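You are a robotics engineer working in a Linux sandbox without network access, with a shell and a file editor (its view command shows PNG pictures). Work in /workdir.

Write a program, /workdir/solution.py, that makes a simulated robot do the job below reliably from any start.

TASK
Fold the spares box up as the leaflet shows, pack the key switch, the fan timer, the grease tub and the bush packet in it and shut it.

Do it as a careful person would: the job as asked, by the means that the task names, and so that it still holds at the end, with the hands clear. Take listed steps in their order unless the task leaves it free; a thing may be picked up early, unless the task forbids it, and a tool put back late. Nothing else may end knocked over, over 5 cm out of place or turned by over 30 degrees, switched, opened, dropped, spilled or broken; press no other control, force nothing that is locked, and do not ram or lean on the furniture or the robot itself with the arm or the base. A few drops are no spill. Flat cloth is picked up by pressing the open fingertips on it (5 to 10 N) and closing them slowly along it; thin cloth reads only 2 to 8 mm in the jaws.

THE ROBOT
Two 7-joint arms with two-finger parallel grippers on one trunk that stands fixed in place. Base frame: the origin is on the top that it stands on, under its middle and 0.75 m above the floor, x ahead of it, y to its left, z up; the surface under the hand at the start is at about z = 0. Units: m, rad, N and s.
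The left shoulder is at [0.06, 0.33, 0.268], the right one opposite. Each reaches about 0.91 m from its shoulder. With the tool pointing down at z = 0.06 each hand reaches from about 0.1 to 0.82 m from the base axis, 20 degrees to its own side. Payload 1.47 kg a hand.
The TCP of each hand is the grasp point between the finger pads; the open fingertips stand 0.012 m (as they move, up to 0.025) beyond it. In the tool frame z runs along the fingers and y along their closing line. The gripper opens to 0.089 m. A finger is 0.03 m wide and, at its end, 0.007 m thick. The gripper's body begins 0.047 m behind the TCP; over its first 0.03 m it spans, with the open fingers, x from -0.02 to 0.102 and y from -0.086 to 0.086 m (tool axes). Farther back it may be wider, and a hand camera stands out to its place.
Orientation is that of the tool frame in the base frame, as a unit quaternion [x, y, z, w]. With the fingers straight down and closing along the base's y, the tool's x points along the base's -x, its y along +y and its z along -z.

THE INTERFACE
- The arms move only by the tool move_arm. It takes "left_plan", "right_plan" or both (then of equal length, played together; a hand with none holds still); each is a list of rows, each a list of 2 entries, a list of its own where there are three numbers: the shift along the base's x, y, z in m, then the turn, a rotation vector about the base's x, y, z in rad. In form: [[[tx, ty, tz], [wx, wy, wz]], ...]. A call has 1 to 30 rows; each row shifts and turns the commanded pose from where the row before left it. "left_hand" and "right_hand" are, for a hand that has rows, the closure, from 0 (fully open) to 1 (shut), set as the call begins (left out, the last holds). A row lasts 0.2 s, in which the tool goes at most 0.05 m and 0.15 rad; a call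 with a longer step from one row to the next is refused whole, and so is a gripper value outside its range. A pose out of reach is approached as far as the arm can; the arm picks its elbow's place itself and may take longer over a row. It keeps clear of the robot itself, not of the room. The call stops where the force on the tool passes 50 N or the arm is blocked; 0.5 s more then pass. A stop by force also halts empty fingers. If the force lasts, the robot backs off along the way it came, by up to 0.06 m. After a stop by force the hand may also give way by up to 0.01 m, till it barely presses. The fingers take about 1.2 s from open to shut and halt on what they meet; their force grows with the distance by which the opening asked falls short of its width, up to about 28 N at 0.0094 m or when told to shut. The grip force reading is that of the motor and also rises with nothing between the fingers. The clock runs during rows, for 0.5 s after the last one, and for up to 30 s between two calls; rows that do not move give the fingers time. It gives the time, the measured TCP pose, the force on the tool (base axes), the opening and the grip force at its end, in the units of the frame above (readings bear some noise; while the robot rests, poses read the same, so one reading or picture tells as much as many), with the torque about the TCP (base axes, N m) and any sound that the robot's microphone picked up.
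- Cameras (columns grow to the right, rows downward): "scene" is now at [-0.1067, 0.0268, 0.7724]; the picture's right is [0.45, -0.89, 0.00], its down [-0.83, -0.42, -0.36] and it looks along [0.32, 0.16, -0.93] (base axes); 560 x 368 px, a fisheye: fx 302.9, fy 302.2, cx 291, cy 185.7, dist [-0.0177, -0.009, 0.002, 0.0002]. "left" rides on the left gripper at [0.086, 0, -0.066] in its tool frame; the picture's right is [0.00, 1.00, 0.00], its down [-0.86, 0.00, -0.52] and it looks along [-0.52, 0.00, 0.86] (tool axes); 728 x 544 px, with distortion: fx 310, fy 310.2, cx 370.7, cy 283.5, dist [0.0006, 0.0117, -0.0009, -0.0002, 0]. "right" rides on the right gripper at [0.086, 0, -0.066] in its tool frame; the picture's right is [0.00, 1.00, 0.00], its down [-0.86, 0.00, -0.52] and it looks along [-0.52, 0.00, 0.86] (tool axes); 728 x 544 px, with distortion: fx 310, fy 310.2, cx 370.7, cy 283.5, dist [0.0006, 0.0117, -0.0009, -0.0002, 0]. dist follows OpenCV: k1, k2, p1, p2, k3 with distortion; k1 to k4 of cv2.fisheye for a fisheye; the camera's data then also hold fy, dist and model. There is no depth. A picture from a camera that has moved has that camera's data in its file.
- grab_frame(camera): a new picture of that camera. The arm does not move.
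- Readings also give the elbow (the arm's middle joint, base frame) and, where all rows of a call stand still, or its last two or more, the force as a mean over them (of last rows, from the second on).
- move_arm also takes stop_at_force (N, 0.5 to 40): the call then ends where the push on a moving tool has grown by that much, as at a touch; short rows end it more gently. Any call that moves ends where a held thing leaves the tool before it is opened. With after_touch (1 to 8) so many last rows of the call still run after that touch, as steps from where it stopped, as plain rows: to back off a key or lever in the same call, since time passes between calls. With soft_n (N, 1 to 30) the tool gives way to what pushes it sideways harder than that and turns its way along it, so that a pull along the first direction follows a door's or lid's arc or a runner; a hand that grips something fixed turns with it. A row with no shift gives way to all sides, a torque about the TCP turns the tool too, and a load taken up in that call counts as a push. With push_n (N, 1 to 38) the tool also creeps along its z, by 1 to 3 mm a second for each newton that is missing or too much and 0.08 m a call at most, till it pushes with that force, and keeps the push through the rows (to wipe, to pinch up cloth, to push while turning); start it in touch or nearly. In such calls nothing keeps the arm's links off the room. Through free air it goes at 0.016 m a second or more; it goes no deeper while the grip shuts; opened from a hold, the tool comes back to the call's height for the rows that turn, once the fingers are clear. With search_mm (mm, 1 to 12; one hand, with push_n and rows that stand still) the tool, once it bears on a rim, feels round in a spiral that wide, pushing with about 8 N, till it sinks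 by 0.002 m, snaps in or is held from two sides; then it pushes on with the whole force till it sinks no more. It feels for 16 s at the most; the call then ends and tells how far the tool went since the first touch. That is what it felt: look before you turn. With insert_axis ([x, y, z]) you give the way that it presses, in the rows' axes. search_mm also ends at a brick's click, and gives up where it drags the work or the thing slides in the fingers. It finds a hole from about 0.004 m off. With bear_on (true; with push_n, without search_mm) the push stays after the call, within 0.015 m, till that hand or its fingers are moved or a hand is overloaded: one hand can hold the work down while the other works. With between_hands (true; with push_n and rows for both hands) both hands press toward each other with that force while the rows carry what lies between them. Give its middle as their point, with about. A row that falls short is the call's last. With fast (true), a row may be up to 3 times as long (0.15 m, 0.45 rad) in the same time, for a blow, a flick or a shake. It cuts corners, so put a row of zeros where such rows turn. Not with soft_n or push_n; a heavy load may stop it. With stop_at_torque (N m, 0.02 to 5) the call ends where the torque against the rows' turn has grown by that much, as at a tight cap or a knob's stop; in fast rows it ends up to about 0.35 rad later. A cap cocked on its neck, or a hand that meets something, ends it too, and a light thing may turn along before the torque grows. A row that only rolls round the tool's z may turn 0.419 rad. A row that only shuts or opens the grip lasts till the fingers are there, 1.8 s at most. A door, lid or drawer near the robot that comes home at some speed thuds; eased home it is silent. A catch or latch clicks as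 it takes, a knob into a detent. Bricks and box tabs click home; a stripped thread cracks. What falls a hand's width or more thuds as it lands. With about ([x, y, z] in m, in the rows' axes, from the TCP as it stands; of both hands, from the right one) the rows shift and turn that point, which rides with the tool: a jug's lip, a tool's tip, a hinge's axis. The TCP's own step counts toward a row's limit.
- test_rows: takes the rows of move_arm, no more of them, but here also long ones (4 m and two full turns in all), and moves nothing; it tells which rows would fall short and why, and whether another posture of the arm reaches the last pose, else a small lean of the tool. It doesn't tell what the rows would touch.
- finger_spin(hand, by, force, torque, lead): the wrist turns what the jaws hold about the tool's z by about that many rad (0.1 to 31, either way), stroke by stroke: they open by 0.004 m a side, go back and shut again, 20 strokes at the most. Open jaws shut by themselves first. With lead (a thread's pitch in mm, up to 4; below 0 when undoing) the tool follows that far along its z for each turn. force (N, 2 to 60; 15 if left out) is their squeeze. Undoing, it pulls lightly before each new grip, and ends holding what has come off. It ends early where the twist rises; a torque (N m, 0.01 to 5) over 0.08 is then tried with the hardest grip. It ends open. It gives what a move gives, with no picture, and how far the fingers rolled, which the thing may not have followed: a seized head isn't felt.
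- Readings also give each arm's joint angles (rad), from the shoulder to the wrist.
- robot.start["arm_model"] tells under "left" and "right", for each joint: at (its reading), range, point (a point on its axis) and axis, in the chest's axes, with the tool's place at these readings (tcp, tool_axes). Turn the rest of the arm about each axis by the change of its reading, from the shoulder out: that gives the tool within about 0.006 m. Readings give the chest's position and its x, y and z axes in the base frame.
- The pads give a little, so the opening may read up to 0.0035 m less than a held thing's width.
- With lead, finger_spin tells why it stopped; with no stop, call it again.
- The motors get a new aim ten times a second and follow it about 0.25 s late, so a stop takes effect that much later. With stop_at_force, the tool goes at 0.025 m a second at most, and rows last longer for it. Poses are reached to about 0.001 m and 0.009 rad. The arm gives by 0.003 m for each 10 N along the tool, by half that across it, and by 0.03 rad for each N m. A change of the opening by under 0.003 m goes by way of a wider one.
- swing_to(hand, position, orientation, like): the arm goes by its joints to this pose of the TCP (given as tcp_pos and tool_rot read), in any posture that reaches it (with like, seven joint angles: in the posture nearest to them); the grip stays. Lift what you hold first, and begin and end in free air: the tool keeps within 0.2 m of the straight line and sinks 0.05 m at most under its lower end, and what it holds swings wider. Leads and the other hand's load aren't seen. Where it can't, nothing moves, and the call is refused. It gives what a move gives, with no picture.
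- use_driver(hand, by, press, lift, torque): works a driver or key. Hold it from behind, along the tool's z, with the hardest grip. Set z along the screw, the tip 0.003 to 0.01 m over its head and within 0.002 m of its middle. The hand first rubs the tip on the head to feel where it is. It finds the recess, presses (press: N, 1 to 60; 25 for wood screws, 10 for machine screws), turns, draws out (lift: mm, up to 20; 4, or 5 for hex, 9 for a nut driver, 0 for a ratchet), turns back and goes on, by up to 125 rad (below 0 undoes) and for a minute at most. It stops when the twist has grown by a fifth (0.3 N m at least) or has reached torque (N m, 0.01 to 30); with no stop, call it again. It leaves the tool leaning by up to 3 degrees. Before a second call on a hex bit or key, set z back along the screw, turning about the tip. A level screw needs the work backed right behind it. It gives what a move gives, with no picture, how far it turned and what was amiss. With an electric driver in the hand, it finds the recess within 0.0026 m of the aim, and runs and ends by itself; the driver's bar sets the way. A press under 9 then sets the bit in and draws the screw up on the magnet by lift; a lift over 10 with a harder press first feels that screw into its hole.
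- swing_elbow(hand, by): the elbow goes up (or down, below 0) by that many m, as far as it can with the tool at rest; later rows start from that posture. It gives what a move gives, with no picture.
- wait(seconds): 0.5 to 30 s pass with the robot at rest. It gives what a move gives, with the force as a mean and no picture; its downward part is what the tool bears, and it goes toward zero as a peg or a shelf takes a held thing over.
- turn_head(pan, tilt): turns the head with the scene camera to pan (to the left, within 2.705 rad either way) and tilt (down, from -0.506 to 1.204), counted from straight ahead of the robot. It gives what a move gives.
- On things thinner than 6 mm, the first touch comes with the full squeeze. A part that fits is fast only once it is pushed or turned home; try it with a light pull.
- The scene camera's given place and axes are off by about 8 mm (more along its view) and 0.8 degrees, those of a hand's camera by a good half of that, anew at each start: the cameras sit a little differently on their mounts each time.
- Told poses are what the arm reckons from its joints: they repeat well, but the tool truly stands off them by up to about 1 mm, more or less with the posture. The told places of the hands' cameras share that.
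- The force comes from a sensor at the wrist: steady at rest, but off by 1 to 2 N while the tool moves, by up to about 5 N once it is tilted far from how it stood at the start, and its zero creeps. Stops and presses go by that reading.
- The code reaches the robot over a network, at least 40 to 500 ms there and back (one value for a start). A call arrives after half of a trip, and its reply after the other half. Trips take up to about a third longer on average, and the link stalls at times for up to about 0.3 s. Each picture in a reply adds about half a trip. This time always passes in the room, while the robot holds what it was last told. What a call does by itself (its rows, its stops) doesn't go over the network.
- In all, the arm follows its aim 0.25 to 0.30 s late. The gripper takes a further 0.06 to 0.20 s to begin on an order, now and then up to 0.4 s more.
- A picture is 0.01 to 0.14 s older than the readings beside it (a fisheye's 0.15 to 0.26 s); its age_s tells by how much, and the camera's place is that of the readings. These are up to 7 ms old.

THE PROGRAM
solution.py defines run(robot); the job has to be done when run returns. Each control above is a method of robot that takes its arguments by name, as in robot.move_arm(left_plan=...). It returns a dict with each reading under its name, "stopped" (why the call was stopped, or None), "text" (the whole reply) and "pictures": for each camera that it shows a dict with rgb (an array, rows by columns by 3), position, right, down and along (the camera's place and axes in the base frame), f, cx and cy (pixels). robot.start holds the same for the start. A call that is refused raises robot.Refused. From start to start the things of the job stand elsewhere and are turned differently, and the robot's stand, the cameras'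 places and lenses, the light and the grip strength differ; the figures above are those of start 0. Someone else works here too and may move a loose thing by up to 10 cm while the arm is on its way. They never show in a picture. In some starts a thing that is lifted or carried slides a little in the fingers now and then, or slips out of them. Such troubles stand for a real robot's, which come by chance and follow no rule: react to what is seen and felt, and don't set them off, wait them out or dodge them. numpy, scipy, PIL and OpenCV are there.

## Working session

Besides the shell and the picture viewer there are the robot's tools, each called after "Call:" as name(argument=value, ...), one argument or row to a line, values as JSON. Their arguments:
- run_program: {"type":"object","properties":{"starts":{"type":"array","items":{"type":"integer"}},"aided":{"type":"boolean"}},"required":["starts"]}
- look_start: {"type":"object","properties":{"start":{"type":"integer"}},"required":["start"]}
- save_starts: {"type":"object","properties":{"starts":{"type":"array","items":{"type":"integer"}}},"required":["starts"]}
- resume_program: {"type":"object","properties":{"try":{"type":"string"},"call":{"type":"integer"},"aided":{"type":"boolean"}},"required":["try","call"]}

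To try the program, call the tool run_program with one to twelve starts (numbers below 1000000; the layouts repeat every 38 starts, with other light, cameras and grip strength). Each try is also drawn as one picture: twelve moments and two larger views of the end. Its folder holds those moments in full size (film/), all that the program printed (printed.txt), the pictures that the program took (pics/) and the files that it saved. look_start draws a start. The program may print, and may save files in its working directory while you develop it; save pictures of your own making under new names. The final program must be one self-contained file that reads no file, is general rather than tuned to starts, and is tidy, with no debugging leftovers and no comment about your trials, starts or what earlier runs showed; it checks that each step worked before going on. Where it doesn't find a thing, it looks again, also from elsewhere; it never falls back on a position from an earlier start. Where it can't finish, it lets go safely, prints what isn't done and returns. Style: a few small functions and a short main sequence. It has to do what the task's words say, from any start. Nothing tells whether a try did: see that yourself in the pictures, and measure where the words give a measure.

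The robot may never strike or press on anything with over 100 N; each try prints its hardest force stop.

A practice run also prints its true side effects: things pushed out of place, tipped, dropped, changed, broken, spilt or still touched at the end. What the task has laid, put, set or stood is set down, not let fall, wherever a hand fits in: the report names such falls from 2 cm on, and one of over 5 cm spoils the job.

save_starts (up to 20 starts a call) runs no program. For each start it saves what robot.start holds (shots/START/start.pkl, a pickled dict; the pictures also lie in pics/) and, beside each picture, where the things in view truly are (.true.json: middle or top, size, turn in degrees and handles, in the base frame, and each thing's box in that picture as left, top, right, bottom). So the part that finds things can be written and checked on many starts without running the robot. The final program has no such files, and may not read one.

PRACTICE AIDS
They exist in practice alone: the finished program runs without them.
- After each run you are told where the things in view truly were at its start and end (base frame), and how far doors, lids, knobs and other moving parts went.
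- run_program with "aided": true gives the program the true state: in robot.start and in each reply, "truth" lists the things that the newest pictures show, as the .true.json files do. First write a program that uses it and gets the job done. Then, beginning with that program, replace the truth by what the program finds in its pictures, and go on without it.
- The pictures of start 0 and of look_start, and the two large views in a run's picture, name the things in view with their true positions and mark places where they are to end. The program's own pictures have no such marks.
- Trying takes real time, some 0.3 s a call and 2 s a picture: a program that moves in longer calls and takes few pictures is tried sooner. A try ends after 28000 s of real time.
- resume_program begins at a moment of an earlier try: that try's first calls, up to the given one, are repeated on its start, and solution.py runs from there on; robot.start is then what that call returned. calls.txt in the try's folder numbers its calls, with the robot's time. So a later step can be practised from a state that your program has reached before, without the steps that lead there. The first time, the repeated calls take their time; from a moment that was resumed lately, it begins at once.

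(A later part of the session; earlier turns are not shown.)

View /tmp/m.png

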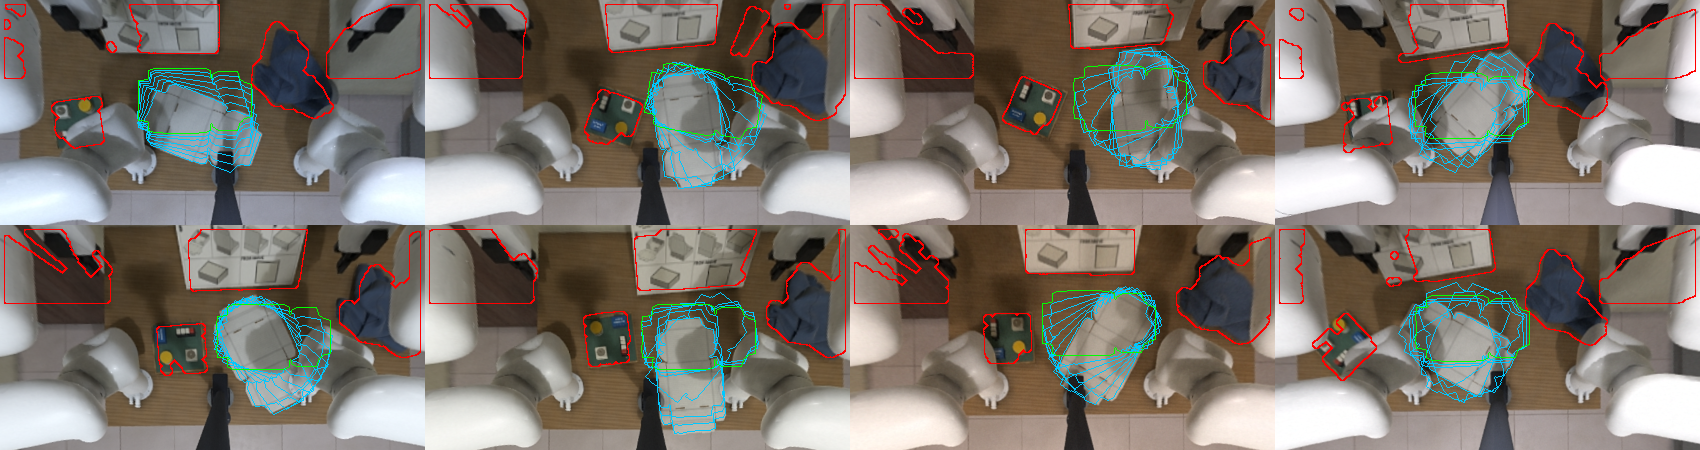

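```bash
cd /workdir; for r in 024 027 028 029; do echo "## $r"; sed -n '/^def run/,$p' runs/${r}_start2/solution.py | cut -c1-210; done; grep -v snap runs/028_start2/log.txt | cut -c1-150 | head -40; grep snap runs/023_start2/log.txt | head -15 | cut -c1-150
```

```text
## 024
def run(robot):
    arms = Arms(Spy(robot, 114)); A = np.array
    box = A([297, -193, -1.])
    hold(arms, box, RIGHT, (0, -56), 0, 28, lean=(0, -22))
    crease(arms, box, LEFT, A([0, 71.5]), 90, 95.5, 90, 6.5, 90)
    snap(arms, RIGHT); box = true_box()
    roll_front(arms, box)
    arms.lift(RIGHT); snap(arms, RIGHT); snap(arms, LEFT)
## 027
def run(robot):
    arms = Arms(Spy(robot, 134)); A = np.array
    box = A([298, -190.5, -0.5]); hand = LEFT
    def at(y, z, az=90): return place(box, (0, y), z, az)
    def tell(*a): log(*a, arms.force(hand), arms.pose(hand)[:3], arms.width(hand), arms.reply['left_grip_force']); snap(arms, LEFT)
    arms.aim[LEFT] = at(45, 62)
    for y, z, az in ((47, 52, 90), (52, 42, 90), (45, 49, 90), (36, 49, 0)):
        arms.move(hand, at(y, z, az), step=6); tell('roll', y, z)
    def jaws(inner, z, width): 
        arms.move(hand, *[at(inner + width / 2, z - shortening(width), 0)] * 2, width=width, step=6); tell('jaws', inner, z, width)
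    for inner, z, width in ((36, 49, 14), (36, 49, 28), (35, 49, 43), (35, 40, 43), (38, 31, 38), (43, 24, 33), (48, 18, 28), (53, 14, 22)):
        jaws(inner, z, width)
    for z in (14, 14, 8, 2):
        arms.move(hand, *[at(67, z, 0)] * 4, width=0); tell('pinch', z)
    arms.move(hand, *[at(67, 10, 0)] * 4, width=36); tell('open')
    arms.lift(LEFT, 90)
    arms.lift(RIGHT); snap(arms, RIGHT); snap(arms, LEFT)
## 028
def run(robot):
    arms = Arms(Spy(robot, 156)); A = np.array
    box = A([298, -190.5, -0.5]); hand = LEFT
    def at(y, z, az=90): return place(box, (0, y), z, az)
    def tell(*a): log(*a, arms.force(hand), arms.pose(hand)[:3], arms.width(hand), arms.reply['left_grip_force']); snap(arms, LEFT)
    arms.aim[LEFT] = at(62, 18.7, 0)
    arms.move(hand, at(61, 12, 0), at(60, 6, 0), step=4); tell('down')
    for k in range(3):
        arms.move(hand, *[at(67, 6, 0)] * 3, width=0); tell('pinch')
    for w in (5, 8.5, 12):
        arms.move(hand, *[at(68, 6, 0)] * 4, width=w); tell('ease', w)
    arms.move(hand, *[at(68, 6, 0)] * 4, width=36); tell('open')
    arms.lift(LEFT, 90)
    arms.lift(RIGHT); snap(arms, RIGHT); snap(arms, LEFT)
## 029
def run(robot):
    arms = Arms(Spy(robot, 176)); A = np.array
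    box = A([299, -189, -1.]); hand = LEFT
    arms.travel({LEFT: place(box, (0, 66), 56, 90)}, width=0)
    for z in (44, 36, 28, 28):
        arms.move(hand, place(box, (0, 66), z, 90), step=4); log('seat', arms.force(hand), arms.pose(hand)); snap(arms, LEFT)
    arms.lift(LEFT); snap(arms, LEFT)
    carry(arms, box, A([305, -65, 0.])); box = true_box()
    hold(arms, box, RIGHT, (-35, -215), -45, lean=(-10, -12))
    crease(arms, box, LEFT, A([82, -165]), 0, 36, -180, 9.5, 152)
    arms.lift(LEFT); snap(arms, LEFT); arms.lift(RIGHT)
    arms.travel({LEFT: place(box, (60, 0), 70, 0), RIGHT: place(box, (0, -260), 70, -90)}); snap(arms, LEFT); box = true_box()
    hold(arms, box, LEFT, (20, -165), 70, lean=(8, 22))
    crease(arms, box, RIGHT, A([-25, -248]), -90, 36.5, -90, 11.5, 140)
    arms.lift(RIGHT); snap(arms, RIGHT); arms.lift(LEFT); snap(arms, LEFT); box = true_box()
    carry(arms, box, A([365, -65, 0.])); box = true_box()
    arms.travel({LEFT: place(box, (60, -100), 70, 70, (15, 5)), RIGHT: place(box, (-130, -200), 70, 90)})
    arms.travel({RIGHT: place(box, (-130, -170), 70, 180)})
    hold(arms, box, LEFT, (35, -150), 70, lean=(15, 3))
    crease(arms, box, RIGHT, A([-82, -165]), 180, 36, 180, 9.5, 152)
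    arms.lift(RIGHT); snap(arms, RIGHT); arms.lift(LEFT); snap(arms, LEFT)
[157] down [ 0.2 -1.8  1.5] [ 298.2 -130.6    4.1] 28.8 1.3
[159] pinch [-2.6  2.5  4.8] [ 297.8 -122.7    5.4] 14.7 20.6
[161] pinch [-2.7  6.1  6.6] [ 297.9 -120.2    4.9] 9.2 21.6
[163] pinch [-3.  6.  6.] [ 297.9 -120.2    4.8] 9.2 21.5
[165] ease 5 [-3.   3.7  4.8] [ 298.  -120.3    4.8] 9.2 10.7
[167] ease 8.5 [-0.1  0.7 -0.2] [ 298.1 -120.1    4.7] 9.2 12.8
[169] ease 12 [ 0.   0.3 -0.2] [ 298.1 -120.1    4.8] 11.7 0.0
[171] open [ 0.1  0.3 -0.1] [ 298.1 -120.1    4.8] 35.6 0.0
[27]    snap left t=49 J3 0.2 0.3 BEf=-26 FEf=-26 Sf=146 box=[0.294, -0.189, 0.001],179.0,0
[30]    snap left t=52 J3 0.1 0.3 BEf=-10 FEf=-10 Sf=84 box=[0.294, -0.189, 0.001],179.0,0
[52]    snap right t=93 J3 -0.4 -1.4 BEf=-10 BEn=-22 FEf=-10 FEn=-22 Sf=84 Sn=144 box=[0.297, -0.194, 0.002],179.0,0
[55]    snap right t=96 J3 -0.4 -1.0 BEf=-10 BEn=-9 FEf=-10 FEn=-9 Sf=84 Sn=84 box=[0.297, -0.194, 0.002],179.0,0
[68]    snap right t=124 J3 -0.4 -0.9 BEf=-9 BEn=145 FEn=-9 Sf=84 Sn=90 box=[0.297, -0.194, 0.002],179.0,0
[71]    snap right t=127 J3 -0.4 -0.8 BEf=-9 BEn=82 FEn=-9 Sn=90 box=[0.297, -0.194, 0.002],179.0,0
[80]    snap right t=145 J3 -0.4 -0.9 BEf=145 BEn=81 FEf=-9 Sf=90 box=[0.297, -0.194, 0.002],179.0,0
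[83]    snap right t=148 J3 -0.4 -0.8 BEf=82 BEn=81 FEf=-9 Sf=90 box=[0.297, -0.194, 0.002],179.0,0
[94]    snap left t=169 J3 -0.4 -1.0 BEf=81 BEn=81 FEf=148 Sf=90 Sn=84 box=[0.297, -0.193, 0.002],179.0,0
[97]    snap left t=172 J3 -0.5 -1.0 BEf=81 BEn=81 FEf=83 FEn=-9 Sf=90 box=[0.296, -0.193, 0.002],179.0,0
[106]    snap left t=191 J3 -0.3 -1.0 BEf=81 BEn=81 FEf=83 FEn=144 Sf=85 Sn=90 box=[0.297, -0.193, 0.002],179.0,0
[109]    snap left t=194 J3 -0.4 -1.0 BEf=81 BEn=81 FEf=83 FEn=81 Sn=90 box=[0.297, -0.193, 0.002],179.0,0
[114]    snap left t=200 J3 -0.5 -0.8 BEf=81 BEn=81 FEf=83 FEn=81 Sf=85 Sn=85 box=[0.297, -0.193, 0.002],179.0,0
[126]    snap right t=221 J3 -0.5 -1.5 BEf=81 BEn=81 FEf=89 FEn=88 FW=85 IW=7 Sf=83 Sn=82 WT=9 box=[0.299, -0.192, 0.001],179.0,0
[128]    snap right t=224 J3 -0.5 -1.5 BEf=81 BEn=81 FEf=83 FEn=81 FW=40 IW=1 Sf=83 Sn=82 WT=2 box=[0.299, -0.192, 0.001],179.0,0
```

```bash
cd /workdir; sed -n '/^def roll_front/,/^def drag/p' runs/024_start2/solution.py | head -14 | cut -c1-200; sed -n '1,22p' runs/024_start2/log.txt | sed 's/BE[fn]=[0-9]* //g; s/J3 [-0-9.]* [-0-9.]* //' | cut -c1-140; sed -n '1,26p' runs/027_start2/log.txt | sed 's/[BF]E[fn]=[0-9]* //g; s/J3 [-0-9.]* [-0-9.]* //; s/snap left t=[0-9]*//; s/box=.*//' | cut -c1-140 | paste - -; head -9 runs/029_start2/log.txt | cut -c1-150
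```

```text
def roll_front(arms, box):
    hand = LEFT

    def at(y, z):
        return place(box, (0, y), z, 90)

    for y, z in ((88, 84), (72, 82), (59, 73), (45, 62), (20, 56), (20, 45), (23, 33), (33, 22), (42, 18), (48, 17), (51, 17), (54, 17)):
        arms.move(hand, at(y, z), step=6)
        log('roll', y, z, arms.force(hand), arms.pose(hand)); snap(arms, LEFT)
    arms.move(hand, at(35, 20), at(35, 90)); snap(arms, LEFT)


def drag(arms, box, goal, hand, azimuth):
[123] edge 0.6 1.4 9.5 3.0
[124] lifted [0.5 3.6 2.7]
[125] folded [0.6 1.7 0.2]
[126]    snap right t=223 FEf=87 FEn=87 FW=77 IW=7 Sf=83 Sn=82 WT=20 box=[0.298, -0.191, 0.001],179.0,0
[127] roll 88 84 [-0.4  1.5  1. ] [ 299.1 -103.3   84.9   89.     0.1    0.4]
[128]    snap left t=224 FEf=88 FEn=87 FW=79 IW=6 Sf=83 Sn=82 WT=19 box=[0.299, -0.191, 0.001],179.0,0
[129] roll 72 82 [0.8 1.9 1.2] [ 299.3 -118.5   82.3   89.2    0.1    0.4]
[130]    snap left t=225 FEf=91 FEn=91 FW=90 IW=6 Sf=83 Sn=82 WT=19 box=[0.299, -0.191, 0.001],179.0,0
[131] roll 59 73 [-0.6  3.2  2.9] [ 298.8 -131.6   74.2   89.     0.1    0.4]
[132]    snap left t=227 FEf=103 FEn=101 FW=92 IW=12 Sf=83 Sn=82 WT=34 box=[0.299, -0.191, 0.001],179.0,0
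[133] roll 45 62 [-0.1  3.7  2.9] [ 298.8 -145.6   63.    89.1    0.1    0.2]
[134]    snap left t=228 FEf=107 FEn=104 FW=92 IW=12 Sf=83 Sn=82 WT=57 box=[0.299, -0.191, 0.001],179.0,0
[135] roll 20 56 [0.  2.9 3.8] [ 298.3 -171.    58.2   89.     0.     0.3]
[136]    snap left t=230 FEf=103 FEn=103 FW=92 IW=22 Sf=83 Sn=83 WT=58 box=[0.299, -0.19, 0.001],179.0,0
[137] roll 20 45 [-1.6  4.6  9.7] [ 298.5 -171.7   50.6   89.1    0.     0.3]
[138]    snap left t=232 FEf=102 FEn=102 FW=92 IW=38 Sf=83 Sn=83 WT=52 box=[0.299, -0.19, 0.001],179.0,0
[139] roll 23 33 [-2.  3. 15.] [ 299.1 -171.2   43.    89.    -0.2    0.5]
[140]    snap left t=233 FEf=97 FEn=97 FW=91 IW=68 Sf=84 Sn=84 WT=41 box=[0.299, -0.19, 0.001],179.0,0
[141] roll 33 22 [ 0.6 -1.4  3.9] [ 298.8 -161.3   25.8   89.    -0.1    0.7]
[142]    snap left t=234 FEf=89 FEn=89 FW=87 IW=84 Sf=86 Sn=86 WT=58 box=[0.299, -0.19, 0.001],179.0,0
[143] roll 42 18 [ 1.2 -6.8  0.7] [ 298.3 -155.1   20.9   88.9   -0.2    1.2]
[144]    snap left t=236 FEf=89 FEn=89 FW=88 IW=96 Sf=86 Sn=86 WT=58 box=[0.299, -0.19, 0.001],179.0,0
[135] roll 47 52 [ 0.  -0.2  5.9] [ 298.7 -147.5   56.6] 0.0 20.2	[136]     FW=92 IW=20 Sf=83 Sn=83 WT=60 
[137] roll 52 42 [-1.4 -0.6 10.6] [ 298.9 -144.3   49.6] 0.0 20.4	[138]     FW=86 IW=14 Sf=87 Sn=87 WT=79 
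[139] roll 45 49 [0.9 1.  2.5] [ 298.6 -146.5   50. ] 0.0 19.9	[140]     FW=90 IW=14 Sf=87 Sn=87 WT=76 
[141] roll 36 49 [-0.1  1.1  2.3] [ 298.4 -154.2   49.9] 0.0 19.8	[142]     FW=90 IW=14 Sf=87 Sn=87 WT=76 
[143] jaws 36 49 14 [ 0.  -0.7  2.4] [ 298.3 -148.8   51. ] 14.1 0.2	[144]     FW=83 IW=15 Sf=87 Sn=87 WT=82 
[145] jaws 36 49 28 [-0.2 -1.3  2.3] [ 298.2 -141.8   51.1] 28.4 0.7	[146]     FW=82 IW=14 Sf=87 Sn=87 WT=82 
[147] jaws 35 49 43 [ 0.5 -1.   2.3] [ 298.7 -134.2   50. ] 42.9 0.5	[148]     FW=82 IW=14 Sf=87 Sn=87 WT=83 
[149] jaws 35 40 43 [-1.3  0.8  7.3] [ 298.5 -134.5   43.3] 44.0 3.4	[150]     FW=84 IW=15 Sf=89 Sn=89 WT=88 
[151]   > stopped in row 3 (left hand): the held thing left the tool; the commanded pose is now the measured one	[151] jaws 38 31 38 [ 0.3 -0.5  3.3] [ 298.5 -133.2   35.2] 38.1 1.0
[152]     FW=88 IW=17 Sf=90 Sn=90 WT=97 	[153]   > stopped in row 3 (left hand): the held thing left the tool; the commanded pose is now the measured one
[153] jaws 43 24 33 [-0.1  0.   4.2] [ 298.7 -132.5   28.1] 33.2 0.4	[154]     FW=88 IW=31 Sf=90 Sn=90 WT=97 
[155] jaws 48 18 28 [-0.2 -1.5  4.6] [ 299.  -129.4   19.4] 28.8 1.3	[156]     FW=88 IW=48 Sf=90 Sn=90 WT=98 
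[157] jaws 53 14 22 [-0.1 -2.2  3.7] [ 298.5 -127.3   14.7] 22.9 0.8	[158]     FW=89 IW=60 Sf=90 Sn=90 WT=98 
[179]   > heard: click, click
[179] seat [-1.9  1.9  8.4] [ 299.8 -124.5   49.1   88.9    0.1    0.2]
[180]    snap left t=269 J3 -0.3 -1.5 BEf=81 BEn=81 FEf=91 FW=90 IW=98 Sf=89 Sn=89 WT=81 box=[0.299, -0.189, 0.002],179.0,0
[181] seat [-4.6  5.4 20.9] [ 300.1 -125.9   48.3   88.9    0.1    0.4]
[182]    snap left t=271 J3 -0.3 -1.5 BEf=81 BEn=81 FEf=91 FW=91 IW=92 Sf=89 Sn=89 WT=87 box=[0.299, -0.189, 0.002],179.0,0
[183] seat [-8.8 13.  37.7] [ 300.3 -126.1   47.8   88.9    0.1    0.2]
[184]    snap left t=272 J3 -0.3 -1.5 BEf=81 BEn=81 FEf=91 FW=91 IW=89 Sf=89 Sn=89 WT=90 box=[0.299, -0.189, 0.002],179.0,0
[185] seat [-8.6 12.7 37.4] [ 300.3 -126.3   47.8   88.9    0.1    0.2]
[186]    snap left t=273 J3 -0.3 -1.5 BEf=81 BEn=81 FEf=91 FW=91 IW=88 Sf=89 Sn=89 WT=90 box=[0.299, -0.19, 0.002],179.0,0
```

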